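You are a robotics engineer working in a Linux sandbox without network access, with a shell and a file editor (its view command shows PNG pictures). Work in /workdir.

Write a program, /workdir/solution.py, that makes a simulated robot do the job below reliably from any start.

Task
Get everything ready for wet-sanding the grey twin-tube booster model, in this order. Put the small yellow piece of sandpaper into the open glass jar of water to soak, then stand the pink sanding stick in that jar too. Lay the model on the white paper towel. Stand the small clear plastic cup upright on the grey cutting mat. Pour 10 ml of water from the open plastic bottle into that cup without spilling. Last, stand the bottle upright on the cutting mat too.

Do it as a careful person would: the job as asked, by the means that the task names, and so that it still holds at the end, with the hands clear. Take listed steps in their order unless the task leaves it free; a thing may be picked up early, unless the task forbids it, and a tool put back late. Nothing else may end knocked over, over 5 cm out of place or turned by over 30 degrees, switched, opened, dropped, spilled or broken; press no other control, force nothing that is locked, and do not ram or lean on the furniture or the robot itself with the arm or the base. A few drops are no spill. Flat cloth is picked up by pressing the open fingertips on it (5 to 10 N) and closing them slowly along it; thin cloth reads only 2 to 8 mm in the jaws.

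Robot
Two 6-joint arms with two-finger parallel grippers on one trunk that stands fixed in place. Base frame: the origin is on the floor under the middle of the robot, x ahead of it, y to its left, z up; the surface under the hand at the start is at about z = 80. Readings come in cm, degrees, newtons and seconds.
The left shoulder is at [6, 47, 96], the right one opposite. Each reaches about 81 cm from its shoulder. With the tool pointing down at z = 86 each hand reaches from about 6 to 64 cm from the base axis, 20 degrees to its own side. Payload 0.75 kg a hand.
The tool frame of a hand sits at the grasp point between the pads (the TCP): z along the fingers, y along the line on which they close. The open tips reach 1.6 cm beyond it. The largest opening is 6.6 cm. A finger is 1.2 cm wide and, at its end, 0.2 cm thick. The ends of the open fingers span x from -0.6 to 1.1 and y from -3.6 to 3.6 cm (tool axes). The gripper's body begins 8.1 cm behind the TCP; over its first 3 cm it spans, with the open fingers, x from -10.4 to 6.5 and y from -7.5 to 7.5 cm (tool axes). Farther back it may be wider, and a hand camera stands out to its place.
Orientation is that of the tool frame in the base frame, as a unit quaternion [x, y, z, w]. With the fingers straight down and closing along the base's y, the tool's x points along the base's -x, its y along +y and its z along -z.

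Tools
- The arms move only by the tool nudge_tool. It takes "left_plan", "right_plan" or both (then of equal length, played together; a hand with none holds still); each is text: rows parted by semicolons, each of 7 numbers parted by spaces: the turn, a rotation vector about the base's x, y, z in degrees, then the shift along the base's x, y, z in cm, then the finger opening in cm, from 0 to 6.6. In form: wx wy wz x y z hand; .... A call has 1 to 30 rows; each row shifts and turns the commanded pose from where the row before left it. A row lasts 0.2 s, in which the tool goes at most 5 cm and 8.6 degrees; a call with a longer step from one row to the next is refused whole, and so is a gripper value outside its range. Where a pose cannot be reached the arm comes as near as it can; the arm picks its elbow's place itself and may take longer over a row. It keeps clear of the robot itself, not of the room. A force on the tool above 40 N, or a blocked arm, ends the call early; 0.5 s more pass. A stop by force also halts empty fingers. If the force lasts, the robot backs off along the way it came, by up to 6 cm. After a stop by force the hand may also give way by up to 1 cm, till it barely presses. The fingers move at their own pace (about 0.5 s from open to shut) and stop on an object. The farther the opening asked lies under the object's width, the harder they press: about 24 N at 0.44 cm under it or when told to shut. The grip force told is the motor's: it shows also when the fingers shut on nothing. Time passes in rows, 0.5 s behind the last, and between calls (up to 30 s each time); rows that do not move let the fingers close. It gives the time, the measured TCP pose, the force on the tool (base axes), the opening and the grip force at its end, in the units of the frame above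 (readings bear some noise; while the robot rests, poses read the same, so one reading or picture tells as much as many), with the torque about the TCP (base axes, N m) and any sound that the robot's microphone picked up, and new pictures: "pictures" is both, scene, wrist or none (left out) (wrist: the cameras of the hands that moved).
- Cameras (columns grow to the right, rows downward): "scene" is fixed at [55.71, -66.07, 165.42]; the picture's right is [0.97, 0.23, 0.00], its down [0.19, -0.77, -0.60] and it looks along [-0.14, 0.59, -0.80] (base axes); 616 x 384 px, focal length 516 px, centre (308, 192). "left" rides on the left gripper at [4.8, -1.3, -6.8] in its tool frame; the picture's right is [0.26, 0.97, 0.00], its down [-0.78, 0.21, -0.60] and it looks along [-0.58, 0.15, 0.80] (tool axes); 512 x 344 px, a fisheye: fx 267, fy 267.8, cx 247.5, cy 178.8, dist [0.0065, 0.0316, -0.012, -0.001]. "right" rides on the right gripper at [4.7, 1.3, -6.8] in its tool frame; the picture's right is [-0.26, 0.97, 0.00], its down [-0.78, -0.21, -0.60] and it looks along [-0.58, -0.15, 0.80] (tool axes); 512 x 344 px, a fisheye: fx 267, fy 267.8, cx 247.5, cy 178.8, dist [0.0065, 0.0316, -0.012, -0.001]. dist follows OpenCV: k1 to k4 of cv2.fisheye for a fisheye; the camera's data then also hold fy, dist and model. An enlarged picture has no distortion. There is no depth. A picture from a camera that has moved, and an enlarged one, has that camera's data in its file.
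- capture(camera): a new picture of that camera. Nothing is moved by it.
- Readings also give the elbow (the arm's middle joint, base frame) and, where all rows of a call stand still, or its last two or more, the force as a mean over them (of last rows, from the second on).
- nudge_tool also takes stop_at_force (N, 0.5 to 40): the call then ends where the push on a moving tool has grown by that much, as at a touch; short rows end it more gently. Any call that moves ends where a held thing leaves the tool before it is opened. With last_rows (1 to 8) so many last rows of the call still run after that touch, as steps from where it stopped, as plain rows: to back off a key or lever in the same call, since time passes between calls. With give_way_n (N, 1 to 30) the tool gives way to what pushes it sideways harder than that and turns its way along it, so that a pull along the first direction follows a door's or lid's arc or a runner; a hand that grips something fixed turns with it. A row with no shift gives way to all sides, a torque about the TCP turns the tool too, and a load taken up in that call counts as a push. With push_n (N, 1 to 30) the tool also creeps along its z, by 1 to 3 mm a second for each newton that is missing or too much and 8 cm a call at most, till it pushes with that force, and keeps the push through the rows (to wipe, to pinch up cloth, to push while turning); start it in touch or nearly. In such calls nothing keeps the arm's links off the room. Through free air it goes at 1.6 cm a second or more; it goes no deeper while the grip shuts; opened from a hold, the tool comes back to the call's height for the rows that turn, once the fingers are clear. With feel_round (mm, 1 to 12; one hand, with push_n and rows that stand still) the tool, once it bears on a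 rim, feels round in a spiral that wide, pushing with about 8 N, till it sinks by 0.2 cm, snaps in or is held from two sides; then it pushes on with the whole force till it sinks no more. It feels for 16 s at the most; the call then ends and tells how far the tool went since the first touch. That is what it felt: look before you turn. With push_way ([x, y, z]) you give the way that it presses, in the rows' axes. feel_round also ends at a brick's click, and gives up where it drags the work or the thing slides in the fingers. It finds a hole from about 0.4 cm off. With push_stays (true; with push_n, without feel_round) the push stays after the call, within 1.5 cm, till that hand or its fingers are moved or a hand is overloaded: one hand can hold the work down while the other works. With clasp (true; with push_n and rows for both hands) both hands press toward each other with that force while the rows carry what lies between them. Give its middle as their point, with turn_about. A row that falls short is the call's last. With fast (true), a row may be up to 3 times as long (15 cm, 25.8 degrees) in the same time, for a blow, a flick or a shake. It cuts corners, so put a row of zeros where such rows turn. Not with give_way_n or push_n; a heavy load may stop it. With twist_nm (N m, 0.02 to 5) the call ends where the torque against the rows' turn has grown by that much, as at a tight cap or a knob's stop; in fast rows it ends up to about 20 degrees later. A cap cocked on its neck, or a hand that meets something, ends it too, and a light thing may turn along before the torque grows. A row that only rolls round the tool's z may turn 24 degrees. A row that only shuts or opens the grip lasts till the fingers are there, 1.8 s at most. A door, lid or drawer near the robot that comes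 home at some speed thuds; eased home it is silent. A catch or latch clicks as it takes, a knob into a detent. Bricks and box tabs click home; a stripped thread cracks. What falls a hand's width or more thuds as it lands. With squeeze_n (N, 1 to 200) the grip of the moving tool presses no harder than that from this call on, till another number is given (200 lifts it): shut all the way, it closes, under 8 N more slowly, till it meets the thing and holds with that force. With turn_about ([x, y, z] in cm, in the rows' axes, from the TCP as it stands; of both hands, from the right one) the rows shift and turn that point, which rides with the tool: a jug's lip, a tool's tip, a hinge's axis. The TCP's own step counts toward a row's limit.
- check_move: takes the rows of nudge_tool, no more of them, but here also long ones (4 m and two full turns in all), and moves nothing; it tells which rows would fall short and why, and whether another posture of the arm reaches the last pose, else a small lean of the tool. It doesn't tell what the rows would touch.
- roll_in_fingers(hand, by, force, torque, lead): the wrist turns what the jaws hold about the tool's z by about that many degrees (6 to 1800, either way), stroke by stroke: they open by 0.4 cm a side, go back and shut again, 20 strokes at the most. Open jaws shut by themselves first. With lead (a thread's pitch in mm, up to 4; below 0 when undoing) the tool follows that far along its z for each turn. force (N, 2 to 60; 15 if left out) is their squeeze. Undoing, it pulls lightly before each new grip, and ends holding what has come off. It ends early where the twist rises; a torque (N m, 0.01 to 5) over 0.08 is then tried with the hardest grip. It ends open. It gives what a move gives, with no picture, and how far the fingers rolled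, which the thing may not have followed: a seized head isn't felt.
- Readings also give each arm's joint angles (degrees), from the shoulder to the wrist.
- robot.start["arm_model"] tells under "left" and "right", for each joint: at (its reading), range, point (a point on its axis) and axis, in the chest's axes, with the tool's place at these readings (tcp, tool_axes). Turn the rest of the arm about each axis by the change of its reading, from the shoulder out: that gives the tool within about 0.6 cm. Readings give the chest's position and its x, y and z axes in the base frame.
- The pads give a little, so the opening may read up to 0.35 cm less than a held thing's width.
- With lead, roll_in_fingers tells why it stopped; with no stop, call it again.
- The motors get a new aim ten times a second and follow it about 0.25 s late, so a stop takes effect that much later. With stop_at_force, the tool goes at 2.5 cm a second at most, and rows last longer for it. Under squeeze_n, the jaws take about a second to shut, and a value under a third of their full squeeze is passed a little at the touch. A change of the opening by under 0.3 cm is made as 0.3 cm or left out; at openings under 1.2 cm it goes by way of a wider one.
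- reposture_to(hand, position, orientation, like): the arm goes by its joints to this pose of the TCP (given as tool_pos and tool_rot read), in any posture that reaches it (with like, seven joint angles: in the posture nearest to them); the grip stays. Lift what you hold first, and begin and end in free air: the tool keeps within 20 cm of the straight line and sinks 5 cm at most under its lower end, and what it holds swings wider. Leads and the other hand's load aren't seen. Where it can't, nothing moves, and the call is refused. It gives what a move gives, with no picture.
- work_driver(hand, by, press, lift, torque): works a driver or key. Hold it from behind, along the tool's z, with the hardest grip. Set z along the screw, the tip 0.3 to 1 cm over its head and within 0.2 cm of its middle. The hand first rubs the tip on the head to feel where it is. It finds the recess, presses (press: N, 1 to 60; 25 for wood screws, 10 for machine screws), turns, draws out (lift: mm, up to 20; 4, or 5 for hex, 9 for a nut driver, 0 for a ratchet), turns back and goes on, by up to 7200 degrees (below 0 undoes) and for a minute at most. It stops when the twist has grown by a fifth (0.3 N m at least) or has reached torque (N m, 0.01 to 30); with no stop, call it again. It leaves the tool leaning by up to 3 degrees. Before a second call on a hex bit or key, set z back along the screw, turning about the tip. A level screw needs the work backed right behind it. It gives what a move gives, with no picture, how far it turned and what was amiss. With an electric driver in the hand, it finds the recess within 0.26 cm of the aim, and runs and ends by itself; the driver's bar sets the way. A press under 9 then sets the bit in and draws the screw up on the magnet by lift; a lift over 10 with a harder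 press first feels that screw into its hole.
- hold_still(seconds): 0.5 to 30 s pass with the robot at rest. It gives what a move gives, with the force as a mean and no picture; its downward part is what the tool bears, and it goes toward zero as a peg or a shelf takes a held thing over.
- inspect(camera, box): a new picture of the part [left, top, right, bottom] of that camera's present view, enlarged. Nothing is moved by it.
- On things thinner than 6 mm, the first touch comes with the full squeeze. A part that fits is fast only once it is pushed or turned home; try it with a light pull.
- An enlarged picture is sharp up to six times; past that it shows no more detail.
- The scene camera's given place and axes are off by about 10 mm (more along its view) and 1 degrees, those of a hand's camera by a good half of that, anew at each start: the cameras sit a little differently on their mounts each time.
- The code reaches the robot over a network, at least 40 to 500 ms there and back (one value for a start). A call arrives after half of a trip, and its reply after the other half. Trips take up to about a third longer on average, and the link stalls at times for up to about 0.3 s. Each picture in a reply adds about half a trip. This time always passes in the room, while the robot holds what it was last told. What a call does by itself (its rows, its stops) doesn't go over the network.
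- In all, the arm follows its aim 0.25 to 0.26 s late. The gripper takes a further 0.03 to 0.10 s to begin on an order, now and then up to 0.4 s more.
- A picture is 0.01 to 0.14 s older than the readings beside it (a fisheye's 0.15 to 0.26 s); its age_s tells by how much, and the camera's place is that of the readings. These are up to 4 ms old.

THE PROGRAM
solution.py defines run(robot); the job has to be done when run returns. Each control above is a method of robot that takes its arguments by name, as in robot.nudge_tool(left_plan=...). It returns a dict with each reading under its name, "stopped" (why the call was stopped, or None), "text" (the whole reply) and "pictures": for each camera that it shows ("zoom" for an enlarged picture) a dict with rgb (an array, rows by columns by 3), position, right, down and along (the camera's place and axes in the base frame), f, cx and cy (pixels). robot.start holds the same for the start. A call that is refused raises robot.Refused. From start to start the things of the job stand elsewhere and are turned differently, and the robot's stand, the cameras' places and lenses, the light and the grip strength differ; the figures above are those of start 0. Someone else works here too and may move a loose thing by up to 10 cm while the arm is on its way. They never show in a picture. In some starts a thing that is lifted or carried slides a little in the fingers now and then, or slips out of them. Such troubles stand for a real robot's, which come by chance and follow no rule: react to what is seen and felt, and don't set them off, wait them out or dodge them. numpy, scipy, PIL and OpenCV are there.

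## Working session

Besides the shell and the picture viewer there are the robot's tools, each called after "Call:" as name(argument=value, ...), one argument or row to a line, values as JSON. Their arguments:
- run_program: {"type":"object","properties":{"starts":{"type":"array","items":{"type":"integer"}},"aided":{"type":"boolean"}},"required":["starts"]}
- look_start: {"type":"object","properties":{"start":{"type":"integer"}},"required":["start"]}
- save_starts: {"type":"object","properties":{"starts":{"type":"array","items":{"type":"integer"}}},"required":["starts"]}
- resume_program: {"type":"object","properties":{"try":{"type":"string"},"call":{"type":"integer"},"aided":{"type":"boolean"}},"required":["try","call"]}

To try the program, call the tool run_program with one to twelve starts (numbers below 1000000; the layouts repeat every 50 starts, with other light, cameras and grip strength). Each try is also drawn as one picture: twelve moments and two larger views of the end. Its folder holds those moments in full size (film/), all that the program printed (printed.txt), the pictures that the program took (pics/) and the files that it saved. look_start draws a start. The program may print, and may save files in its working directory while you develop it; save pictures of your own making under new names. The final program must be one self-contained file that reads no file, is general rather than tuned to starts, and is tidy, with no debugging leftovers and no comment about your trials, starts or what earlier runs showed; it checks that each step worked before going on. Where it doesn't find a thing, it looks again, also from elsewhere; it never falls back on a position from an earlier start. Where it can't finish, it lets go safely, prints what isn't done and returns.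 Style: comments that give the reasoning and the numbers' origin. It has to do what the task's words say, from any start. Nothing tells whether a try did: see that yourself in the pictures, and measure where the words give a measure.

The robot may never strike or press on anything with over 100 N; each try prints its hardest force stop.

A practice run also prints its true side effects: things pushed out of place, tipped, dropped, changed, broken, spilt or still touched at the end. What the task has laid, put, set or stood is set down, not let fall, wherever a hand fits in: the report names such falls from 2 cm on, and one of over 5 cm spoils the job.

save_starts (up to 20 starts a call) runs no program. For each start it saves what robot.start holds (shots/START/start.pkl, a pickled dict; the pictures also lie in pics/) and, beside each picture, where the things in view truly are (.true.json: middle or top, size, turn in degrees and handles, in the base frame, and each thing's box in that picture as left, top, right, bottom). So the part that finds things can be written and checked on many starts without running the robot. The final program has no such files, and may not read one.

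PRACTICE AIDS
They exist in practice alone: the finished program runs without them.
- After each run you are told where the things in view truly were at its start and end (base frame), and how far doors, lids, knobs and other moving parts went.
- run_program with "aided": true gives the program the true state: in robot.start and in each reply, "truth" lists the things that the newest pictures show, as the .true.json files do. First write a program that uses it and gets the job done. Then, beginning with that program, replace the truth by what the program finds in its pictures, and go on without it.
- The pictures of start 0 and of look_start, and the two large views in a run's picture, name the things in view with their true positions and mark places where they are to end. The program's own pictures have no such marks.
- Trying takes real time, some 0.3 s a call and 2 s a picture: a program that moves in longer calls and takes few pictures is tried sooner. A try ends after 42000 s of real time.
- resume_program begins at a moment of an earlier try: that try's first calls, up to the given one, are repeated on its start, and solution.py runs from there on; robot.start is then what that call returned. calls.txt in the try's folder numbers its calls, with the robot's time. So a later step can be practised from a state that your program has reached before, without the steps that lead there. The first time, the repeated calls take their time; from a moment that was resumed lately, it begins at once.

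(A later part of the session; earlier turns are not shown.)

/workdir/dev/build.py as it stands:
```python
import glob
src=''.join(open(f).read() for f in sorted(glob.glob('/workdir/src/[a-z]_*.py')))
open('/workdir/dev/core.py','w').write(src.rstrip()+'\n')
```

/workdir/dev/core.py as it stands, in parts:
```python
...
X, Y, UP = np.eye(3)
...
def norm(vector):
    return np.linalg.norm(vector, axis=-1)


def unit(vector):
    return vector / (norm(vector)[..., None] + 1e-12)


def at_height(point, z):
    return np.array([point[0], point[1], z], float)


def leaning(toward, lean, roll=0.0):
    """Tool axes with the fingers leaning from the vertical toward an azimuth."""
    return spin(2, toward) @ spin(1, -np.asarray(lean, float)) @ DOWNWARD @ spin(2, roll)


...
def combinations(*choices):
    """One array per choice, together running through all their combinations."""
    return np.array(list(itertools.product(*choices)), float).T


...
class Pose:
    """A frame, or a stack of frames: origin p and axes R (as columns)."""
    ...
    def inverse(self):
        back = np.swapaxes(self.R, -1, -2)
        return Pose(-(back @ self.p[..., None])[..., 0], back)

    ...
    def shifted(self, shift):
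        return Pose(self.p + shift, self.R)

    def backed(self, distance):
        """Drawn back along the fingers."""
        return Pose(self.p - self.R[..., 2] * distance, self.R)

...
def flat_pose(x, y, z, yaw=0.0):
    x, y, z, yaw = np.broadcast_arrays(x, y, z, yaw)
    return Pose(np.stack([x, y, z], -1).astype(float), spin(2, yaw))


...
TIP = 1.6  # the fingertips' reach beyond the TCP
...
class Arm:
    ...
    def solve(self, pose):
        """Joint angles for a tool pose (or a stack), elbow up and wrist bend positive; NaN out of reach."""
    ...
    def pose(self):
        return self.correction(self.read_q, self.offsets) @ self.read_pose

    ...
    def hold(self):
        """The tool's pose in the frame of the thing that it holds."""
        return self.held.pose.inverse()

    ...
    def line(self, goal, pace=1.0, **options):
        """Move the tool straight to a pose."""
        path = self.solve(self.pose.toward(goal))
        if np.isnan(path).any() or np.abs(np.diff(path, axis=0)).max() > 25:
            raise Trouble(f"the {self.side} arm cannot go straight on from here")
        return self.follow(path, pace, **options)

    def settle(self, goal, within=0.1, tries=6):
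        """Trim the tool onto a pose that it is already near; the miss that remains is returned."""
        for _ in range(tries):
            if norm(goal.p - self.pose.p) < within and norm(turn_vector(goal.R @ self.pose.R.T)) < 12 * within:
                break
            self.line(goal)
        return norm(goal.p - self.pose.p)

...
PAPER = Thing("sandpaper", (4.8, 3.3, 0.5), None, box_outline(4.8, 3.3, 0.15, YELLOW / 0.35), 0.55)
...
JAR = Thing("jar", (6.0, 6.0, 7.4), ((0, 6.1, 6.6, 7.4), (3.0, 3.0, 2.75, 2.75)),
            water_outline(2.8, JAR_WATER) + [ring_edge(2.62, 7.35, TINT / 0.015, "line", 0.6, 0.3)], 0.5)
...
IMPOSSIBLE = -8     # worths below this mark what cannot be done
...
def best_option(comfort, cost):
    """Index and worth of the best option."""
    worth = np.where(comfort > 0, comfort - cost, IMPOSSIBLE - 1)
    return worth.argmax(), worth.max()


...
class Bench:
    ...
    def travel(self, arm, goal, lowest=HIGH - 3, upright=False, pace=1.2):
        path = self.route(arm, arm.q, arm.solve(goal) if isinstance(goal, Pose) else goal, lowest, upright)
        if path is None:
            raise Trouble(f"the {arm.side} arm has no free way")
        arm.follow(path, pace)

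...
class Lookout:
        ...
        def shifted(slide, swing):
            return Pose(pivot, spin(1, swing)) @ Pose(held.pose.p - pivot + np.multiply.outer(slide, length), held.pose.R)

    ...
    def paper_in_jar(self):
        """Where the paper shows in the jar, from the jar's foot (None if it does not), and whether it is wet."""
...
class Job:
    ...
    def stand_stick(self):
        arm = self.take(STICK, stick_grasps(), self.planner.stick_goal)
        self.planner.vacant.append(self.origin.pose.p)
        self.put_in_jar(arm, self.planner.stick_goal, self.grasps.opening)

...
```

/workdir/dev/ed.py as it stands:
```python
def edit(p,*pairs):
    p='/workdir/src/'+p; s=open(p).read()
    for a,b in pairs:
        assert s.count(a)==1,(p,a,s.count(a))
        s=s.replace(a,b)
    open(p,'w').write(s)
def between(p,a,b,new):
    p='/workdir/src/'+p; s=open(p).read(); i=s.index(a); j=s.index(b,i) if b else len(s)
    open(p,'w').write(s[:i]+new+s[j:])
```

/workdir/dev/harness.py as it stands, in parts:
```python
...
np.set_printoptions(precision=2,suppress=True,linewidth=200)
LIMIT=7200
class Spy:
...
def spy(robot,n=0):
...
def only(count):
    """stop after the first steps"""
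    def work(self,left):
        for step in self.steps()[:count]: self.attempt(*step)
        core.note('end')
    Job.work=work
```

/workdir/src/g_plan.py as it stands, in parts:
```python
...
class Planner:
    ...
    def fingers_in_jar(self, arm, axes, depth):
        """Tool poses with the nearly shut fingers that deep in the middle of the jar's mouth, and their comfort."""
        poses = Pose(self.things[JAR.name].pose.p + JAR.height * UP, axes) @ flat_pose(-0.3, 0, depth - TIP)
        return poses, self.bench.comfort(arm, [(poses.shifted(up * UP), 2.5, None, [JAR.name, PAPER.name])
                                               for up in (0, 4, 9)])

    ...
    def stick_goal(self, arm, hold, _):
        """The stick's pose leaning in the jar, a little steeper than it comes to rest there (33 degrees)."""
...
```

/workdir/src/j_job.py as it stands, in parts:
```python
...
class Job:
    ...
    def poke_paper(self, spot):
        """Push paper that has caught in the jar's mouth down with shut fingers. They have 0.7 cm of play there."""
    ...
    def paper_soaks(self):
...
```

View /workdir/dev/m.png

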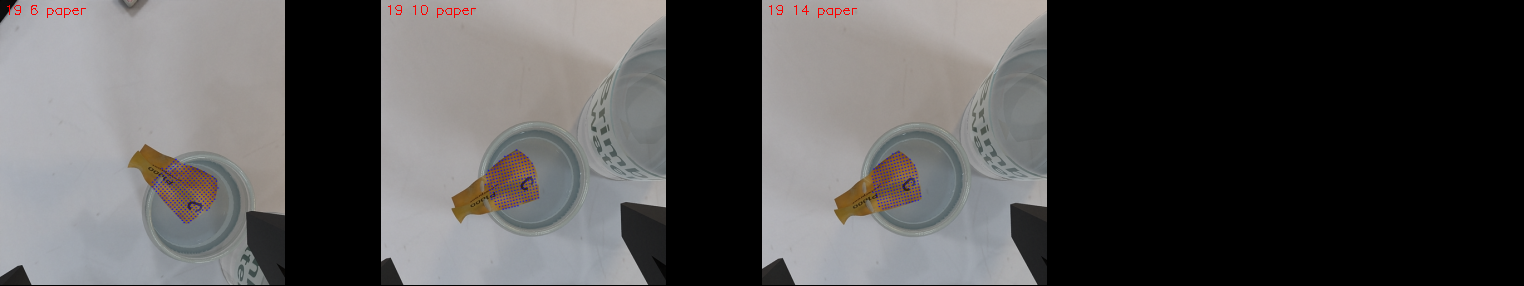

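```bash
cd /workdir/dev; cat > e3.py <<'E'
from ed import edit, between
between('g_plan.py','    def fingers_in_jar(','    def stick_goal(','''    def fingers_in_jar(self, arm, deeper=0.0):
        """Tool poses with the fingers in the middle of the jar's mouth, their leans and their comfort.

        This deep the fingers keep 0.5 cm from the rim when they are 1.2 cm open; shut, they may go 0.6 cm deeper.
        If they strike the rim, water splashes out.
        """
        toward, lean, roll = combinations(range(0, 360, 15), range(0, 31, 5), (0, 180))
        poses = (Pose(self.things[JAR.name].pose.p + JAR.height * UP, leaning(toward, lean, roll))
                 @ flat_pose(-0.3, 0, np.interp(lean, (0, 30), (2.0, 1.0)) + deeper - TIP))
        return poses, lean, self.bench.comfort(arm, [(poses.shifted(up * UP), 2.5, None, [JAR.name, PAPER.name])
                                                     for up in (0, 4, 9)])

    def paper_goal(self, arm, hold, _):
        """The paper's pose when its free end hangs steeply into the jar."""
        poses, lean, comfort = self.fingers_in_jar(arm)
        goals = poses @ hold.inverse()
        # The fingers leant toward the free end when they took it.
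        slope = np.degrees(np.arcsin(-goals.R[:, 2, 0] * np.sign(hold.R[0, 2])))
        k, worth = best_option(comfort * (slope > 15), np.maximum(55 - slope, 0) / 40 + lean / 150)
        return goals[k], worth

''')
between('j_job.py','    def poke_paper(','    def paper_soaks(','''    def poke_paper(self, spot):
        """Push paper that has caught in the jar's mouth down with shut fingers, aimed a little toward it."""
        arm = min(self.bench.arms, key=lambda arm: norm(arm.pose.p - self.things[JAR.name].middle))
        poses, lean, comfort = self.planner.fingers_in_jar(arm, 0.6)
        toward = unit(at_height(spot, 0))
        k, worth = best_option(comfort, lean / 60 - poses.R[:, :, 2] @ toward + norm(arm.solve(poses) - arm.q) / 600)
        if worth > IMPOSSIBLE:
            pose, arm.opening = poses[k].shifted(0.2 * toward), 0.0
            self.bench.travel(arm, pose.backed(6), lowest=0)
            arm.settle(pose.backed(6), 0.15)
            arm.line(pose, 0.3, free=False)
            arm.line(pose.backed(7), 0.5, free=False)

''')
E
python3 e3.py && python3 build.py
```

```text
(no output)
```

Call:
resume_program(
  try="023_start19",
  call=83,
  aided=true,
)

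```text
start 19: the program ran to its end; ended at 210 s after 26 calls; force stops 0; side effects: none; picture: runs/028_start19/film.png
truly, at the start (base frame, cm): curled sandpaper middle [33.5, -16.5, 80.2], its own corners [[33.5, -13.6, 80.0], [30.8, -17.6, 80.0], [33.6, -19.4, 80.0], [36.2, -15.4, 80.0]], 100% lying open; rinse jar middle [33.8, -2.7, 83.7], turned 91.0 degrees; fine sanding stick middle [24.8, 10.4, 80.4], turned 89.0 degrees; twin booster model middle [60.3, -10.3, 81.8], turned -126.0 degrees; paper towel middle [41.0, -37.0, 80.0], its own corners [[32.4, -23.5, 80.3], [34.1, -51.4, 80.1], [49.6, -50.5, 80.0], [47.9, -22.6, 80.3]], 100% lying open; water cup middle [41.7, -13.3, 81.9], turned -24.0 degrees; cutting mat top [67.5, -9.0, 80.2], turned -90.0 degrees; water bottle middle [43.4, -0.1, 88.1], turned -44.0 degrees; unpainted model wing middle [55.0, 22.5, 80.2], turned -95.0 degrees; black clamp handle middle [62.5, 15.5, 80.7], turned to -0.0 degrees (shut 0.0, open 40.0)
truly, at the end (base frame, cm): curled sandpaper middle [34.7, -1.8, 87.1], its own corners [[36.0, -0.4, 85.2], [33.0, -0.8, 88.4], [32.9, -2.6, 88.4], [35.7, -3.4, 85.3]], 55% lying open; rinse jar middle [36.8, -1.8, 83.7], turned 81.0 degrees; fine sanding stick middle [24.8, 10.4, 80.4], turned 89.0 degrees; twin booster model middle [60.3, -10.3, 81.8], turned -126.0 degrees; paper towel middle [41.0, -37.0, 80.0], its own corners [[32.4, -23.5, 80.3], [34.1, -51.4, 80.1], [49.6, -50.5, 80.0], [47.9, -22.6, 80.3]], 100% lying open; water cup middle [41.7, -13.3, 81.9], turned -24.0 degrees; cutting mat top [67.5, -9.0, 80.2], turned -90.0 degrees; water bottle middle [43.4, -0.1, 88.1], turned -44.0 degrees
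truly, parts that move: black clamp handle turns from 0 (shut) to 40 (open) degrees: -0 at the start, -0 to -0 on the way, -0 at the end
the jar is 3.2 cm from where it was taken to be
not done: the sandpaper is caught in the jar above the water
023_start19 True
```

Call:
resume_program(
  try="022_start7",
  call=85,
  aided=true,
)

```text
start 7: the program ran to its end; ended at 234 s after 23 calls; force stops 0; side effects: none; picture: runs/029_start7/film.png
truly, at the start (base frame, cm): curled sandpaper middle [33.5, -21.5, 80.2], its own corners [[33.5, -18.6, 80.0], [30.8, -22.6, 80.0], [33.6, -24.4, 80.0], [36.2, -20.4, 80.0]], 100% lying open; rinse jar middle [35.3, -14.4, 83.7], turned -7.0 degrees; fine sanding stick middle [24.5, 1.5, 80.4], turned -127.0 degrees; twin booster model middle [60.3, -15.4, 81.8], turned -126.0 degrees; paper towel middle [41.0, -42.0, 80.0], its own corners [[32.4, -28.6, 80.3], [34.1, -56.4, 80.1], [49.6, -55.5, 80.0], [47.9, -27.6, 80.3]], 100% lying open; water cup middle [33.7, 5.4, 81.9], turned -24.0 degrees; cutting mat top [67.5, -14.0, 80.2], turned -90.0 degrees; water bottle middle [42.5, 3.9, 88.1], turned -51.0 degrees; unpainted model wing middle [55.0, 17.5, 80.2], turned -95.0 degrees; stirring stick middle [51.5, 27.0, 80.1], turned -87.0 degrees
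truly, at the end (base frame, cm): curled sandpaper middle [36.1, -14.7, 85.7], its own corners [[37.6, -15.5, 84.5], [33.9, -14.5, 85.3], [34.2, -14.3, 86.0], [37.9, -15.3, 87.4]], 42% lying open; rinse jar middle [35.4, -14.4, 83.7], turned -7.0 degrees; fine sanding stick middle [24.5, 1.5, 80.4], turned -127.0 degrees; twin booster model middle [60.3, -15.4, 81.8], turned -126.0 degrees; paper towel middle [41.0, -42.0, 80.0], its own corners [[32.4, -28.6, 80.3], [34.1, -56.4, 80.1], [49.6, -55.5, 80.0], [47.9, -27.6, 80.3]], 100% lying open; water cup middle [33.7, 5.4, 81.9], turned -24.0 degrees; cutting mat top [67.5, -14.0, 80.2], turned -90.0 degrees; water bottle middle [42.5, 3.9, 88.1], turned -51.0 degrees; paint shaker plug middle [35.0, 60.3, 88.0], turned 0.0 degrees
truly, parts that move: black clamp handle turns from 0 (shut) to 40 (open) degrees: -0 at the start, -0 to -0 on the way, -0 at the end
not done: the sandpaper is caught in the jar above the water
022_start7 True
```

Call:
resume_program(
  try="021_start2",
  call=93,
  aided=true,
)

```text
start 2: the program ran to its end; ended at 250 s after 26 calls; force stops 0; side effects: none; picture: runs/030_start2/film.png
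truly, at the start (base frame, cm): curled sandpaper middle [33.5, -16.5, 80.2], its own corners [[33.5, -13.6, 80.0], [30.8, -17.6, 80.0], [33.6, -19.4, 80.0], [36.2, -15.4, 80.0]], 100% lying open; rinse jar middle [44.2, -3.1, 83.7], turned -81.0 degrees; fine sanding stick middle [23.2, -12.9, 80.4], turned 67.0 degrees; twin booster model middle [60.3, -10.3, 81.8], turned -126.0 degrees; paper towel middle [41.0, -37.0, 80.0], its own corners [[32.4, -23.5, 80.3], [34.1, -51.4, 80.1], [49.6, -50.5, 80.0], [47.9, -22.6, 80.3]], 100% lying open; water cup middle [34.4, 3.0, 81.9], turned 83.0 degrees; cutting mat top [67.5, -9.0, 80.2], turned -90.0 degrees; water bottle middle [45.5, 12.6, 88.1], turned -7.0 degrees; unpainted model wing middle [55.0, 22.5, 80.2], turned -95.0 degrees; display base middle [58.0, -47.5, 81.0], turned -90.0 degrees; cutting mat middle [67.2, -14.9, 80.1], turned -90.0 degrees; stirring stick middle [51.5, 32.0, 80.1], turned -87.0 degrees; black clamp handle middle [62.5, 15.5, 80.7], turned to -0.0 degrees (shut 0.0, open 40.0); spring clamp middle [63.7, 16.7, 80.6], turned -52.0 degrees
truly, at the end (base frame, cm): curled sandpaper middle [43.7, -1.9, 84.5], its own corners [[41.5, -2.9, 83.5], [45.5, -1.0, 83.2], [45.2, -0.6, 84.1], [42.1, -1.1, 86.1]], 47% lying open; rinse jar middle [44.2, -3.1, 83.7], turned -81.0 degrees; fine sanding stick middle [23.2, -12.9, 80.4], turned 67.0 degrees; twin booster model middle [60.3, -10.3, 81.8], turned -126.0 degrees; paper towel middle [41.0, -37.0, 80.0], its own corners [[32.4, -23.5, 80.3], [34.1, -51.4, 80.1], [49.6, -50.5, 80.0], [47.9, -22.6, 80.3]], 100% lying open; water cup middle [34.4, 3.0, 81.9], turned 83.0 degrees; cutting mat top [67.5, -9.0, 80.2], turned -90.0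 degrees; water bottle middle [45.5, 12.6, 88.1], turned -7.0 degrees
truly, parts that move: black clamp handle turns from 0 (shut) to 40 (open) degrees: -0 at the start, -0 to -0 on the way, -0 at the end
not done: the sandpaper is caught in the jar above the water
021_start2 True
```

```bash
cd /workdir/dev; cat > e4.py <<'E'
from ed import edit, between
between('g_plan.py','    def fingers_in_jar(','    def stick_goal(','''    def paper_goal(self, arm, hold, _):
        """The paper's pose when its free end hangs steeply into the jar, the fingers in the middle of the mouth."""
        toward, lean, roll = combinations(range(0, 360, 15), range(0, 31, 5), (0, 180))
        # This deep the fingers, once opened, keep 0.5 cm from the rim. If they strike it, water splashes out.
        poses = (Pose(self.things[JAR.name].pose.p + JAR.height * UP, leaning(toward, lean, roll))
                 @ flat_pose(-0.3, 0, np.interp(lean, (0, 30), (2.0, 1.0)) - TIP))
        comfort = self.bench.comfort(arm, [(poses.shifted(up * UP), 2.5, None, [JAR.name, PAPER.name])
                                           for up in (0, 4, 9)])
        goals = poses @ hold.inverse()
        # The fingers leant toward the free end when they took it.
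        slope = np.degrees(np.arcsin(-goals.R[:, 2, 0] * np.sign(hold.R[0, 2])))
        k, worth = best_option(comfort * (slope > 15), np.maximum(55 - slope, 0) / 40 + lean / 150)
        return goals[k], worth

''')
between('j_job.py','    def poke_paper(','    def stand_stick(','''    def paper_soaks(self):
        spots, wet = self.lookout.paper_in_jar()
        if spots is None:
            return False
        if not wet:  # the fingers cannot open in the jar's mouth to get it out again
            print("not done: the sandpaper has caught in the jar above the water")
        self.planner.paper_spots = spots
        del self.things[PAPER.name]
        return True

''')
E
python3 e4.py && python3 build.py; cat > /workdir/solution.py <<'E'
import sys; sys.path.insert(0,'/workdir/dev')
import core, harness
def run(robot):
    harness.only(2); core.run(harness.spy(robot))
E
sed -i 's/^LIMIT=7200/LIMIT=16000/' harness.py
```

```text
(no output)
```

Call:
run_program(
  starts=[2,19,27,15,21,25,26,30,32,33,34,57],
  aided=true,
)

```text
start 2: the program ran to its end; ended at 263 s after 134 calls; force stops 0; side effects: none; picture: runs/031_start2/film.png
truly, at the start (base frame, cm): curled sandpaper middle [33.5, -16.5, 80.2], its own corners [[33.5, -13.6, 80.0], [30.8, -17.6, 80.0], [33.6, -19.4, 80.0], [36.2, -15.4, 80.0]], 100% lying open; rinse jar middle [44.2, -3.1, 83.7], turned -81.0 degrees; fine sanding stick middle [23.2, -12.9, 80.4], turned 67.0 degrees; twin booster model middle [60.3, -10.3, 81.8], turned -126.0 degrees; paper towel middle [41.0, -37.0, 80.0], its own corners [[32.4, -23.5, 80.3], [34.1, -51.4, 80.1], [49.6, -50.5, 80.0], [47.9, -22.6, 80.3]], 100% lying open; water cup middle [34.4, 3.0, 81.9], turned 83.0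 degrees; cutting mat top [67.5, -9.0, 80.2], turned -90.0 degrees; water bottle middle [45.5, 12.6, 88.1], turned -7.0 degrees; unpainted model wing middle [55.0, 22.5, 80.2], turned -95.0 degrees; display base middle [58.0, -47.5, 81.0], turned -90.0 degrees; cutting mat middle [67.2, -14.9, 80.1], turned -90.0 degrees; stirring stick middle [51.5, 32.0, 80.1], turned -87.0 degrees; black clamp handle middle [62.5, 15.5, 80.7], turned to -0.0 degrees (shut 0.0, open 40.0); spring clamp middle [63.7, 16.7, 80.6], turned -52.0 degrees
truly, at the end (base frame, cm): curled sandpaper middle [44.2, -3.2, 81.0], its own corners [[41.8, -3.2, 82.1], [46.4, -2.3, 81.8], [46.6, -3.2, 80.4], [42.4, -5.1, 80.5]], 61% lying open; rinse jar middle [44.2, -3.1, 83.7], turned -81.0 degrees; fine sanding stick middle [45.1, -4.5, 87.3], turned -60.0 degrees; twin booster model middle [60.3, -10.3, 81.8], turned -126.0 degrees; paper towel middle [41.0, -37.0, 80.0], its own corners [[32.4, -23.5, 80.3], [34.1, -51.4, 80.1], [49.6, -50.5, 80.0], [47.9, -22.6, 80.3]], 100% lying open; water cup middle [34.4, 3.0, 81.9], turned 83.0 degrees; cutting mat top [67.5, -9.0, 80.2], turned -90.0 degrees; water bottle middle [45.5, 12.6, 88.1], turned -7.0 degrees
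truly, parts that move: black clamp handle turns from 0 (shut) to 40 (open) degrees: -0 at the start, -0 to -0 on the way, -0 at the end; shaker jar holder turns from -50 (shut) to 50 (open) degrees: 0 at the start, 0 to 0 on the way, 0 at the end; shaker switch turns from -13 (shut) to 13 (open) degrees: -13 at the start, -13 to -13 on the way, -13 at the end; booth fan switch turns from -13 (shut) to 13 (open) degrees: -13 at the start, -13 to -13 on the way, -13 at the end; booth light switch turns from -13 (shut) to 13 (open) degrees: -13 at the start, -13 to -13 on the way, -13 at the end
calibrated on 5 + 6 pictures, to 0.29 px

start 19: the program ran to its end; ended at 226 s after 125 calls; force stops 0; side effects: none; picture: runs/031_start19/film.png
truly, at the start (base frame, cm): curled sandpaper middle [33.5, -16.5, 80.2], its own corners [[33.5, -13.6, 80.0], [30.8, -17.6, 80.0], [33.6, -19.4, 80.0], [36.2, -15.4, 80.0]], 100% lying open; rinse jar middle [33.8, -2.7, 83.7], turned 91.0 degrees; fine sanding stick middle [24.8, 10.4, 80.4], turned 89.0 degrees; twin booster model middle [60.3, -10.3, 81.8], turned -126.0 degrees; paper towel middle [41.0, -37.0, 80.0], its own corners [[32.4, -23.5, 80.3], [34.1, -51.4, 80.1], [49.6, -50.5, 80.0], [47.9, -22.6, 80.3]], 100% lying open; water cup middle [41.7, -13.3, 81.9], turned -24.0 degrees; cutting mat top [67.5, -9.0, 80.2], turned -90.0 degrees; water bottle middle [43.4, -0.1, 88.1], turned -44.0 degrees; unpainted model wing middle [55.0, 22.5, 80.2], turned -95.0 degrees; black clamp handle middle [62.5, 15.5, 80.7], turned to -0.0 degrees (shut 0.0, open 40.0)
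truly, at the end (base frame, cm): curled sandpaper middle [33.9, -2.7, 80.7], its own corners [[31.7, -4.4, 80.4], [36.3, -3.4, 80.4], [35.9, -1.4, 80.9], [31.6, -1.3, 80.4]], 83% lying open; rinse jar middle [33.8, -2.7, 83.7], turned 91.0 degrees; fine sanding stick middle [33.5, -1.2, 87.2], turned 102.0 degrees; twin booster model middle [60.3, -10.3, 81.8], turned -126.0 degrees; paper towel middle [41.0, -37.0, 80.0], its own corners [[32.4, -23.5, 80.3], [34.1, -51.4, 80.1], [49.6, -50.5, 80.0], [47.9, -22.6, 80.3]], 100% lying open; water cup middle [41.7, -13.3, 81.9], turned -24.0 degrees; cutting mat top [67.5, -9.0, 80.2], turned -90.0 degrees; water bottle middle [43.4, -0.1, 88.1], turned -44.0 degrees
truly, parts that move: black clamp handle turns from 0 (shut) to 40 (open) degrees: -0 at the start, -0 to -0 on the way, -0 at the end; shaker switch turns from -13 (shut) to 13 (open) degrees: -13 at the start, -13 to -13 on the way, -13 at the end
calibrated on 6 + 6 pictures, to 0.32 px

start 27: the program ran to its end; ended at 304 s after 146 calls; force stops 0; side effects: none; picture: runs/031_start27/film.png
truly, at the start (base frame, cm): curled sandpaper middle [33.5, -16.5, 80.2], its own corners [[33.5, -13.6, 80.0], [30.8, -17.6, 80.0], [33.6, -19.4, 80.0], [36.2, -15.4, 80.0]], 100% lying open; rinse jar middle [45.6, -5.7, 83.7], turned 94.0 degrees; fine sanding stick middle [24.9, 11.4, 80.4], turned 82.0 degrees; twin booster model middle [60.3, -10.4, 81.8], turned -126.0 degrees; paper towel middle [41.0, -37.0, 80.0], its own corners [[32.4, -23.6, 80.3], [34.1, -51.4, 80.1], [49.6, -50.5, 80.0], [47.9, -22.6, 80.3]], 100% lying open; water cup middle [31.8, -6.1, 81.9], turned 84.0 degrees; cutting mat top [67.5, -9.0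, 80.2], turned -90.0 degrees; water bottle middle [38.5, 3.2, 88.1], turned -128.0 degrees; unpainted model wing middle [55.0, 22.5, 80.2], turned -95.0 degrees; black clamp handle middle [62.5, 15.5, 80.7], turned to -0.0 degrees (shut 0.0, open 40.0); cutting mat middle [67.2, -14.9, 80.1], turned -90.0 degrees; stirring stick middle [51.5, 32.0, 80.1], turned -87.0 degrees; display base middle [58.0, -47.5, 81.0], turned -90.0 degrees
truly, at the end (base frame, cm): curled sandpaper middle [45.8, -5.6, 80.7], its own corners [[45.8, -8.4, 80.6], [47.8, -4.3, 80.4], [46.1, -3.2, 80.6], [43.2, -6.5, 80.8]], 79% lying open; rinse jar middle [45.6, -5.7, 83.7], turned 94.0 degrees; fine sanding stick middle [46.4, -3.7, 87.9], turned -112.0 degrees; twin booster model middle [60.3, -10.4, 81.8], turned -126.0 degrees; paper towel middle [41.0, -37.0, 80.0], its own corners [[32.4, -23.6, 80.3], [34.1, -51.4, 80.1], [49.6, -50.5, 80.0], [47.9, -22.6, 80.3]], 100% lying open; water cup middle [31.8, -6.1, 81.9], turned 84.0 degrees; cutting mat top [67.5, -9.0, 80.2], turned -90.0 degrees; water bottle middle [38.5, 3.2, 88.1], turned -128.0 degrees
truly, parts that move: black clamp handle turns from 0 (shut) to 40 (open) degrees: -0 at the start, -0 to -0 on the way, -0 at the end; shaker switch turns from -13 (shut) to 13 (open) degrees: -13 at the start, -13 to -13 on the way, -13 at the end; shaker jar holder turns from -50 (shut) to 50 (open) degrees: 0 at the start, 0 to 0 on the way, 0 at the end
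calibrated on 6 + 6 pictures, to 0.28 px

start 15: the program ran to its end; ended at 255 s after 126 calls; force stops 0; side effects: none; picture: runs/031_start15/film.png
truly, at the start (base frame, cm): curled sandpaper middle [33.5, -16.5, 80.2], its own corners [[33.5, -13.6, 80.0], [30.8, -17.6, 80.0], [33.6, -19.4, 80.0], [36.2, -15.4, 80.0]], 100% lying open; rinse jar middle [41.2, -13.3, 83.7], turned 100.0 degrees; fine sanding stick middle [25.1, -16.3, 80.4], turned 59.0 degrees; twin booster model middle [60.3, -10.3, 81.8], turned -126.0 degrees; paper towel middle [41.0, -37.0, 80.0], its own corners [[32.4, -23.5, 80.3], [34.1, -51.4, 80.1], [49.6, -50.5, 80.0], [47.9, -22.6, 80.3]], 100% lying open; water cup middle [41.3, 1.2, 81.9], turned 68.0 degrees; cutting mat top [67.5, -9.0, 80.2], turned -90.0 degrees; water bottle middle [27.1, 5.9, 88.1], turned 81.0 degrees; unpainted model wing middle [55.0, 22.5, 80.2], turned -95.0 degrees; stirring stick middle [51.5, 32.0, 80.1], turned -87.0 degrees; black clamp handle middle [62.5, 15.5, 80.7], turned to -0.0 degrees (shut 0.0, open 40.0)
truly, at the end (base frame, cm): curled sandpaper middle [40.9, -13.4, 81.7], its own corners [[39.7, -15.2, 83.2], [43.3, -13.0, 81.5], [42.5, -12.0, 80.5], [38.5, -14.1, 80.8]], 52% lying open; rinse jar middle [41.0, -13.5, 83.7], turned 99.0 degrees; fine sanding stick middle [42.0, -14.6, 87.0], turned -50.0 degrees; twin booster model middle [60.3, -10.3, 81.8], turned -126.0 degrees; paper towel middle [41.0, -37.0, 80.0], its own corners [[32.4, -23.5, 80.3], [34.1, -51.4, 80.1], [49.6, -50.5, 80.0], [47.9, -22.6, 80.3]], 100% lying open; water cup middle [41.3, 1.2, 81.9], turned 68.0 degrees; cutting mat top [67.5, -9.0, 80.2], turned -90.0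 degrees; water bottle middle [27.1, 5.9, 88.1], turned 81.0 degrees
truly, parts that move: black clamp handle turns from 0 (shut) to 40 (open) degrees: -0 at the start, -0 to -0 on the way, -0 at the end; shaker switch turns from -13 (shut) to 13 (open) degrees: -13 at the start, -13 to -13 on the way, -13 at the end
calibrated on 6 + 6 pictures, to 0.29 px

start 21: the program ran to its end; ended at 289 s after 137 calls; force stops 0; side effects: none; picture: runs/031_start21/film.png
truly, at the start (base frame, cm): curled sandpaper middle [33.5, -16.5, 80.2], its own corners [[33.5, -13.6, 80.0], [30.8, -17.6, 80.0], [33.6, -19.4, 80.0], [36.2, -15.4, 80.0]], 100% lying open; rinse jar middle [40.5, -11.8, 83.7], turned 96.0 degrees; fine sanding stick middle [27.2, 4.6, 80.4], turned -22.0 degrees; twin booster model middle [60.3, -10.3, 81.8], turned -126.0 degrees; paper towel middle [41.0, -37.0, 80.0], its own corners [[32.4, -23.5, 80.3], [34.1, -51.4, 80.1], [49.6, -50.5, 80.0], [47.9, -22.6, 80.3]], 100% lying open; water cup middle [43.0, -1.7, 81.9], turned -107.0 degrees; cutting mat top [67.5, -9.0, 80.2], turned -90.0 degrees; water bottle middle [38.2, 14.8, 88.1], turned 87.0 degrees; display base middle [58.0, -47.5, 81.0], turned -90.0 degrees; unpainted model wing middle [55.0, 22.5, 80.2], turned -95.0 degrees; cutting mat middle [67.2, -14.9, 80.1], turned -90.0 degrees; stirring stick middle [51.5, 32.0, 80.1], turned -87.0 degrees; black clamp handle middle [62.5, 15.5, 80.7], turned to -0.0 degrees (shut 0.0, open 40.0)
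truly, at the end (base frame, cm): curled sandpaper middle [40.6, -12.0, 81.3], its own corners [[38.4, -13.4, 82.3], [42.9, -12.8, 81.2], [42.7, -11.2, 80.5], [38.3, -10.9, 80.4]], 64% lying open; rinse jar middle [40.5, -11.8, 83.7], turned 96.0 degrees; fine sanding stick middle [40.8, -13.3, 87.0], turned -79.0 degrees; twin booster model middle [60.3, -10.3, 81.8], turned -126.0 degrees; paper towel middle [41.0, -37.0, 80.0], its own corners [[32.4, -23.5, 80.3], [34.1, -51.4, 80.1], [49.6, -50.5, 80.0], [47.9, -22.6, 80.3]], 100% lying open; water cup middle [43.0, -1.7, 81.9], turned -107.0 degrees; cutting mat top [67.5, -9.0, 80.2], turned -90.0 degrees; water bottle middle [38.2, 14.8, 88.1], turned 87.0 degrees
truly, parts that move: black clamp handle turns from 0 (shut) to 40 (open) degrees: -0 at the start, -0 to -0 on the way, -0 at the end; shaker jar holder turns from -50 (shut) to 50 (open) degrees: 0 at the start, 0 to 0 on the way, 0 at the end; shaker switch turns from -13 (shut) to 13 (open) degrees: -13 at the start, -13 to -13 on the way, -13 at the end
calibrated on 6 + 6 pictures, to 0.25 px

start 25: the program ran to its end; ended at 410 s after 204 calls; force stops 0; side effects: none; picture: runs/031_start25/film.png
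truly, at the start (base frame, cm): curled sandpaper middle [33.5, -11.5, 80.2], its own corners [[33.5, -8.6, 80.0], [30.8, -12.6, 80.0], [33.6, -14.4, 80.0], [36.2, -10.4, 80.0]], 100% lying open; rinse jar middle [43.7, -6.6, 83.7], turned 66.0 degrees; fine sanding stick middle [27.5, 7.3, 80.4], turned 145.0 degrees; twin booster model middle [60.3, -5.4, 81.8], turned -126.0 degrees; paper towel middle [41.0, -32.0, 80.0], its own corners [[32.4, -18.6, 80.3], [34.1, -46.4, 80.1], [49.6, -45.5, 80.0], [47.9, -17.6, 80.3]], 100% lying open; water cup middle [40.8, 3.7, 81.9], turned -106.0 degrees; cutting mat top [67.5, -4.0, 80.2], turned -90.0 degrees; water bottle middle [43.5, 26.5, 88.1], turned 98.0 degrees; unpainted model wing middle [55.0, 27.5, 80.2], turned -95.0 degrees
truly, at the end (base frame, cm): curled sandpaper middle [43.9, -6.7, 83.4], its own corners [[41.5, -8.0, 83.6], [44.4, -4.6, 84.8], [46.0, -5.3, 83.8], [44.1, -9.2, 82.5]], 72% lying open; rinse jar middle [43.7, -6.6, 83.7], turned 66.0 degrees; fine sanding stick middle [27.5, 7.3, 80.4], turned 145.0 degrees; twin booster model middle [60.3, -5.4, 81.8], turned -126.0 degrees; paper towel middle [41.0, -32.0, 80.0], its own corners [[32.4, -18.6, 80.3], [34.1, -46.4, 80.1], [49.6, -45.5, 80.0], [47.9, -17.6, 80.3]], 100% lying open; water cup middle [40.8, 3.7, 81.9], turned -106.0 degrees; cutting mat top [67.5, -4.0, 80.2], turned -90.0 degrees; water bottle middle [43.5, 26.5, 88.1], turned 98.0 degrees
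truly, parts that move: black clamp handle turns from 0 (shut) to 40 (open) degrees: -0 at the start, -0 to -0 on the way, -0 at the end; booth fan switch turns from -13 (shut) to 13 (open) degrees: -13 at the start, -13 to -13 on the way, -13 at the end; booth light switch turns from -13 (shut) to 13 (open) degrees: -13 at the start, -13 to -13 on the way, -13 at the end
calibrated on 6 + 6 pictures, to 0.27 px
trying again, as no hand can get at the sandpaper
trying again, as no hand can get at the sandpaper
trying again, as no hand can get at the sandpaper
giving up, as 4 tries with the sandpaper failed
not done: sandpaper into the jar; sanding stick into the jar; model onto the towel; cup onto the mat; 10 ml into the cup, bottle onto the mat

start 26: the program ran to its end; ended at 209 s after 121 calls; force stops 0; side effects: none; picture: runs/031_start26/film.png
truly, at the start (base frame, cm): curled sandpaper middle [38.5, -21.5, 80.2], its own corners [[38.5, -18.6, 80.0], [35.8, -22.6, 80.0], [38.6, -24.4, 80.0], [41.2, -20.4, 80.0]], 100% lying open; rinse jar middle [47.4, -17.2, 83.7], turned -154.0 degrees; fine sanding stick middle [34.2, -10.0, 80.4], turned 53.0 degrees; twin booster model middle [65.3, -15.3, 81.8], turned -126.0 degrees; paper towel middle [46.0, -42.0, 80.0], its own corners [[37.4, -28.5, 80.3], [39.1, -56.4, 80.1], [54.6, -55.5, 80.0], [52.9, -27.6, 80.3]], 100% lying open; water cup middle [50.5, -4.3, 81.9], turned 130.0 degrees; cutting mat top [72.5, -14.0, 80.2], turned -90.0 degrees; water bottle middle [45.2, 6.5, 88.1], turned 21.0 degrees; display base middle [63.0, -52.5, 81.0], turned -90.0 degrees; unpainted model wing middle [60.0, 17.5, 80.2], turned -95.0 degrees
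truly, at the end (base frame, cm): curled sandpaper middle [47.4, -17.1, 80.8], its own corners [[44.9, -18.5, 80.7], [49.7, -18.1, 80.4], [49.7, -16.3, 80.6], [45.3, -15.3, 80.6]], 85% lying open; rinse jar middle [47.2, -17.1, 83.7], turned -153.0 degrees; fine sanding stick middle [48.2, -18.8, 87.7], turned 121.0 degrees; twin booster model middle [65.3, -15.3, 81.8], turned -126.0 degrees; paper towel middle [46.0, -42.0, 80.0], its own corners [[37.4, -28.5, 80.3], [39.1, -56.4, 80.1], [54.6, -55.5, 80.0], [52.9, -27.6, 80.3]], 100% lying open; water cup middle [50.5, -4.3, 81.9], turned 130.0 degrees; cutting mat top [72.5, -14.0, 80.2], turned -90.0 degrees; water bottle middle [45.2, 6.5, 88.1], turned 21.0 degrees; paint shaker plug middle [40.0, 60.3, 88.0], turned 0.0 degrees
truly, parts that move: black clamp handle turns from 0 (shut) to 40 (open) degrees: -0 at the start, -0 to -0 on the way, -0 at the end; shaker jar holder turns from -50 (shut) to 50 (open) degrees: 0 at the start, 0 to 0 on the way, 0 at the end; shaker switch turns from -13 (shut) to 13 (open) degrees: -13 at the start, -13 to -13 on the way, -13 at the end; booth fan switch turns from -13 (shut) to 13 (open) degrees: -13 at the start, -13 to -13 on the way, -13 at the end
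calibrated on 5 + 6 pictures, to 0.29 px

start 30: the program ran to its end; ended at 275 s after 154 calls; force stops 0; side effects: none; picture: runs/031_start30/film.png
truly, at the start (base frame, cm): curled sandpaper middle [33.5, -11.5, 80.2], its own corners [[33.5, -8.6, 80.0], [30.8, -12.6, 80.0], [33.6, -14.4, 80.0], [36.2, -10.4, 80.0]], 100% lying open; rinse jar middle [44.2, -8.3, 83.7], turned 64.0 degrees; fine sanding stick middle [28.2, 11.6, 80.4], turned 114.0 degrees; twin booster model middle [60.3, -5.4, 81.8], turned -126.0 degrees; paper towel middle [41.0, -32.0, 80.0], its own corners [[32.4, -18.6, 80.3], [34.1, -46.4, 80.1], [49.6, -45.5, 80.0], [47.9, -17.6, 80.3]], 100% lying open; water cup middle [45.6, 3.1, 81.9], turned -2.0 degrees; cutting mat top [67.5, -4.0, 80.2], turned -90.0 degrees; water bottle middle [45.4, 12.8, 88.1], turned -171.0 degrees; cutting mat middle [67.2, -9.9, 80.1], turned -90.0 degrees
truly, at the end (base frame, cm): curled sandpaper middle [44.0, -8.5, 81.5], its own corners [[42.1, -9.9, 82.9], [46.4, -8.8, 81.6], [46.1, -7.6, 80.5], [41.6, -8.1, 80.4]], 54% lying open; rinse jar middle [44.1, -8.2, 83.7], turned 64.0 degrees; fine sanding stick middle [43.9, -9.7, 87.1], turned 82.0 degrees; twin booster model middle [60.3, -5.4, 81.8], turned -126.0 degrees; paper towel middle [41.0, -32.0, 80.0], its own corners [[32.4, -18.6, 80.3], [34.1, -46.4, 80.1], [49.6, -45.5, 80.0], [47.9, -17.6, 80.3]], 100% lying open; water cup middle [45.6, 3.1, 81.9], turned -2.0 degrees; cutting mat top [67.5, -4.0, 80.2], turned -90.0 degrees; water bottle middle [45.4, 12.8, 88.1], turned -171.0 degrees
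truly, parts that move: black clamp handle turns from 0 (shut) to 40 (open) degrees: -0 at the start, -0 to -0 on the way, -0 at the end; shaker switch turns from -13 (shut) to 13 (open) degrees: -13 at the start, -13 to -13 on the way, -13 at the end; booth fan switch turns from -13 (shut) to 13 (open) degrees: -13 at the start, -13 to -13 on the way, -13 at the end; booth light switch turns from -13 (shut) to 13 (open) degrees: -13 at the start, -13 to -13 on the way, -13 at the end
calibrated on 5 + 6 pictures, to 0.30 px

start 32: the program ran to its end; ended at 209 s after 125 calls; force stops 0; side effects: none; picture: runs/031_start32/film.png
truly, at the start (base frame, cm): curled sandpaper middle [33.5, -16.5, 80.2], its own corners [[33.5, -13.6, 80.0], [30.8, -17.6, 80.0], [33.6, -19.4, 80.0], [36.2, -15.4, 80.0]], 100% lying open; rinse jar middle [42.6, -9.4, 83.7], turned -125.0 degrees; fine sanding stick middle [29.5, -1.7, 80.4], turned -147.0 degrees; twin booster model middle [60.3, -10.3, 81.8], turned -126.0 degrees; paper towel middle [41.0, -37.0, 80.0], its own corners [[32.4, -23.5, 80.3], [34.1, -51.4, 80.1], [49.6, -50.5, 80.0], [47.9, -22.6, 80.3]], 100% lying open; water cup middle [47.2, 12.7, 81.9], turned 37.0 degrees; cutting mat top [67.5, -9.0, 80.2], turned -90.0 degrees; water bottle middle [27.5, 13.1, 88.1], turned -112.0 degrees; unpainted model wing middle [55.0, 22.5, 80.2], turned -95.0 degrees; stirring stick middle [51.5, 32.0, 80.1], turned -87.0 degrees; black clamp handle middle [62.5, 15.5, 80.7], turned to -0.0 degrees (shut 0.0, open 40.0)
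truly, at the end (base frame, cm): curled sandpaper middle [42.7, -9.4, 80.8], its own corners [[40.4, -10.9, 80.7], [45.0, -10.4, 80.4], [45.1, -8.5, 80.5], [40.6, -7.8, 80.4]], 78% lying open; rinse jar middle [42.6, -9.4, 83.7], turned -125.0 degrees; fine sanding stick middle [42.1, -8.0, 87.0], turned 109.0 degrees; twin booster model middle [60.3, -10.3, 81.8], turned -126.0 degrees; paper towel middle [41.0, -37.0, 80.0], its own corners [[32.4, -23.5, 80.3], [34.1, -51.4, 80.1], [49.6, -50.5, 80.0], [47.9, -22.6, 80.3]], 100% lying open; water cup middle [47.2, 12.7, 81.9], turned 37.0 degrees; cutting mat top [67.5, -9.0, 80.2], turned -90.0 degrees; water bottle middle [27.5, 13.1, 88.1], turned -112.0 degrees
truly, parts that move: black clamp handle turns from 0 (shut) to 40 (open) degrees: -0 at the start, -0 to -0 on the way, -0 at the end; shaker switch turns from -13 (shut) to 13 (open) degrees: -13 at the start, -13 to -13 on the way, -13 at the end
calibrated on 6 + 6 pictures, to 0.26 px

start 33: the program ran to its end; ended at 232 s after 139 calls; force stops 0; side effects: none; picture: runs/031_start33/film.png
truly, at the start (base frame, cm): curled sandpaper middle [33.5, -16.5, 80.2], its own corners [[33.5, -13.6, 80.0], [30.8, -17.6, 80.0], [33.6, -19.4, 80.0], [36.2, -15.4, 80.0]], 100% lying open; rinse jar middle [28.2, -6.2, 83.7], turned -73.0 degrees; fine sanding stick middle [27.5, 1.3, 80.4], turned -12.0 degrees; twin booster model middle [60.3, -10.3, 81.8], turned -126.0 degrees; paper towel middle [41.0, -37.0, 80.0], its own corners [[32.4, -23.5, 80.3], [34.1, -51.4, 80.1], [49.6, -50.5, 80.0], [47.9, -22.6, 80.3]], 100% lying open; water cup middle [44.2, -0.9, 81.9], turned -45.0 degrees; cutting mat top [67.5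, -9.0, 80.2], turned -90.0 degrees; water bottle middle [38.6, 24.1, 88.1], turned 28.0 degrees; unpainted model wing middle [55.0, 22.5, 80.2], turned -95.0 degrees; stirring stick middle [51.5, 32.0, 80.1], turned -87.0 degrees; cutting mat middle [67.2, -14.9, 80.1], turned -90.0 degrees
truly, at the end (base frame, cm): curled sandpaper middle [28.4, -6.3, 81.0], its own corners [[25.9, -5.8, 81.9], [30.4, -5.0, 81.7], [30.8, -6.5, 80.4], [26.7, -8.4, 80.7]], 76% lying open; rinse jar middle [28.2, -6.2, 83.7], turned -73.0 degrees; fine sanding stick middle [27.0, -7.9, 87.8], turned 54.0 degrees; twin booster model middle [60.3, -10.3, 81.8], turned -126.0 degrees; paper towel middle [41.0, -37.0, 80.0], its own corners [[32.4, -23.5, 80.3], [34.1, -51.4, 80.1], [49.6, -50.5, 80.0], [47.9, -22.6, 80.3]], 100% lying open; water cup middle [44.2, -0.9, 81.9], turned -45.0 degrees; cutting mat top [67.5, -9.0, 80.2], turned -90.0 degrees; water bottle middle [38.6, 24.1, 88.1], turned 28.0 degrees
truly, parts that move: black clamp handle turns from 0 (shut) to 40 (open) degrees: -0 at the start, -0 to -0 on the way, -0 at the end; shaker jar holder turns from -50 (shut) to 50 (open) degrees: 0 at the start, 0 to 0 on the way, 0 at the end
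calibrated on 6 + 6 pictures, to 0.30 px

start 34: the program ran to its end; ended at 357 s after 155 calls; force stops 0; side effects: none; picture: runs/031_start34/film.png
truly, at the start (base frame, cm): curled sandpaper middle [38.5, -21.5, 80.2], its own corners [[38.5, -18.6, 80.0], [35.8, -22.6, 80.0], [38.6, -24.4, 80.0], [41.2, -20.4, 80.0]], 100% lying open; rinse jar middle [44.2, -13.4, 83.7], turned -82.0 degrees; fine sanding stick middle [30.6, -2.2, 80.4], turned 3.0 degrees; twin booster model middle [65.3, -15.4, 81.8], turned -126.0 degrees; paper towel middle [46.0, -42.0, 80.0], its own corners [[37.4, -28.6, 80.3], [39.1, -56.4, 80.1], [54.6, -55.5, 80.0], [52.9, -27.6, 80.3]], 100% lying open; water cup middle [42.6, -3.1, 81.9], turned -82.0 degrees; cutting mat top [72.5, -14.0, 80.2], turned -90.0 degrees; water bottle middle [39.8, 4.4, 88.1], turned -13.0 degrees; unpainted model wing middle [60.0, 17.5, 80.2], turned -95.0 degrees; stirring stick middle [56.5, 27.0, 80.1], turned -87.0 degrees; display base middle [63.0, -52.5, 81.0], turned -90.0 degrees
truly, at the end (base frame, cm): curled sandpaper middle [44.0, -12.1, 83.8], its own corners [[41.8, -12.0, 83.7], [45.2, -12.9, 81.7], [46.0, -11.7, 82.7], [43.3, -10.5, 85.8]], 54% lying open; rinse jar middle [44.1, -13.3, 83.7], turned -82.0 degrees; fine sanding stick middle [45.6, -14.0, 87.1], turned 173.0 degrees; twin booster model middle [65.3, -15.4, 81.8], turned -126.0 degrees; paper towel middle [46.0, -42.0, 80.0], its own corners [[37.4, -28.6, 80.3], [39.1, -56.4, 80.1], [54.6, -55.5, 80.0], [52.9, -27.6, 80.3]], 100% lying open; water cup middle [42.6, -3.1, 81.9], turned -82.0 degrees; cutting mat top [72.5, -14.0, 80.2], turned -90.0 degrees; water bottle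 middle [39.8, 4.4, 88.1], turned -13.0 degrees; paint shaker plug middle [40.0, 60.3, 88.0], turned 0.0 degrees
truly, parts that move: black clamp handle turns from 0 (shut) to 40 (open) degrees: -0 at the start, -0 to -0 on the way, -0 at the end; shaker jar holder turns from -50 (shut) to 50 (open) degrees: 0 at the start, 0 to 0 on the way, 0 at the end; shaker switch turns from -13 (shut) to 13 (open) degrees: -13 at the start, -13 to -13 on the way, -13 at the end; booth fan switch turns from -13 (shut) to 13 (open) degrees: -13 at the start, -13 to -13 on the way, -13 at the end; booth light switch turns from -13 (shut) to 13 (open) degrees: -13 at the start, -13 to -13 on the way, -13 at the end
calibrated on 5 + 6 pictures, to 0.32 px
not done: the sandpaper has caught in the jar above the water

start 57: the program ran to its end; ended at 272 s after 131 calls; force stops 0; side effects: none; picture: runs/031_start57/film.png
truly, at the start (base frame, cm): curled sandpaper middle [33.5, -21.5, 80.2], its own corners [[33.5, -18.6, 80.0], [30.8, -22.6, 80.0], [33.6, -24.4, 80.0], [36.2, -20.4, 80.0]], 100% lying open; rinse jar middle [35.3, -14.4, 83.7], turned -7.0 degrees; fine sanding stick middle [24.5, 1.5, 80.4], turned -127.0 degrees; twin booster model middle [60.3, -15.4, 81.8], turned -126.0 degrees; paper towel middle [41.0, -42.0, 80.0], its own corners [[32.4, -28.6, 80.3], [34.1, -56.4, 80.1], [49.6, -55.5, 80.0], [47.9, -27.6, 80.3]], 100% lying open; water cup middle [33.7, 5.4, 81.9], turned -24.0 degrees; cutting mat top [67.5, -14.0, 80.2], turned -90.0 degrees; water bottle middle [42.5, 3.9, 88.1], turned -51.0 degrees; unpainted model wing middle [55.0, 17.5, 80.2], turned -95.0 degrees; stirring stick middle [51.5, 27.0, 80.1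], turned -87.0 degrees; black clamp handle middle [62.5, 10.5, 80.7], turned to -0.0 degrees (shut 0.0, open 40.0); spring clamp middle [63.7, 11.7, 80.6], turned -52.0 degrees
truly, at the end (base frame, cm): rinse jar middle [35.3, -14.4, 83.7], turned -7.0 degrees; fine sanding stick middle [36.8, -15.8, 87.9], turned 132.0 degrees; twin booster model middle [60.3, -15.4, 81.8], turned -126.0 degrees; paper towel middle [41.0, -42.0, 80.0], its own corners [[32.4, -28.6, 80.3], [34.1, -56.4, 80.1], [49.6, -55.5, 80.0], [47.9, -27.6, 80.3]], 100% lying open; water cup middle [33.7, 5.4, 81.9], turned -24.0 degrees; cutting mat top [67.5, -14.0, 80.2], turned -90.0 degrees; water bottle middle [42.5, 3.9, 88.1], turned -51.0 degrees; paint shaker plug middle [35.0, 60.3, 88.0], turned 0.0 degrees
truly, parts that move: black clamp handle turns from 0 (shut) to 40 (open) degrees: -0 at the start, -0 to -0 on the way, -0 at the end; shaker jar holder turns from -50 (shut) to 50 (open) degrees: 0 at the start, 0 to 0 on the way, 0 at the end; shaker switch turns from -13 (shut) to 13 (open) degrees: -13 at the start, -13 to -13 on the way, -13 at the end; booth fan switch turns from -13 (shut) to 13 (open) degrees: -13 at the start, -13 to -13 on the way, -13 at the end
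calibrated on 5 + 6 pictures, to 0.25 px
```

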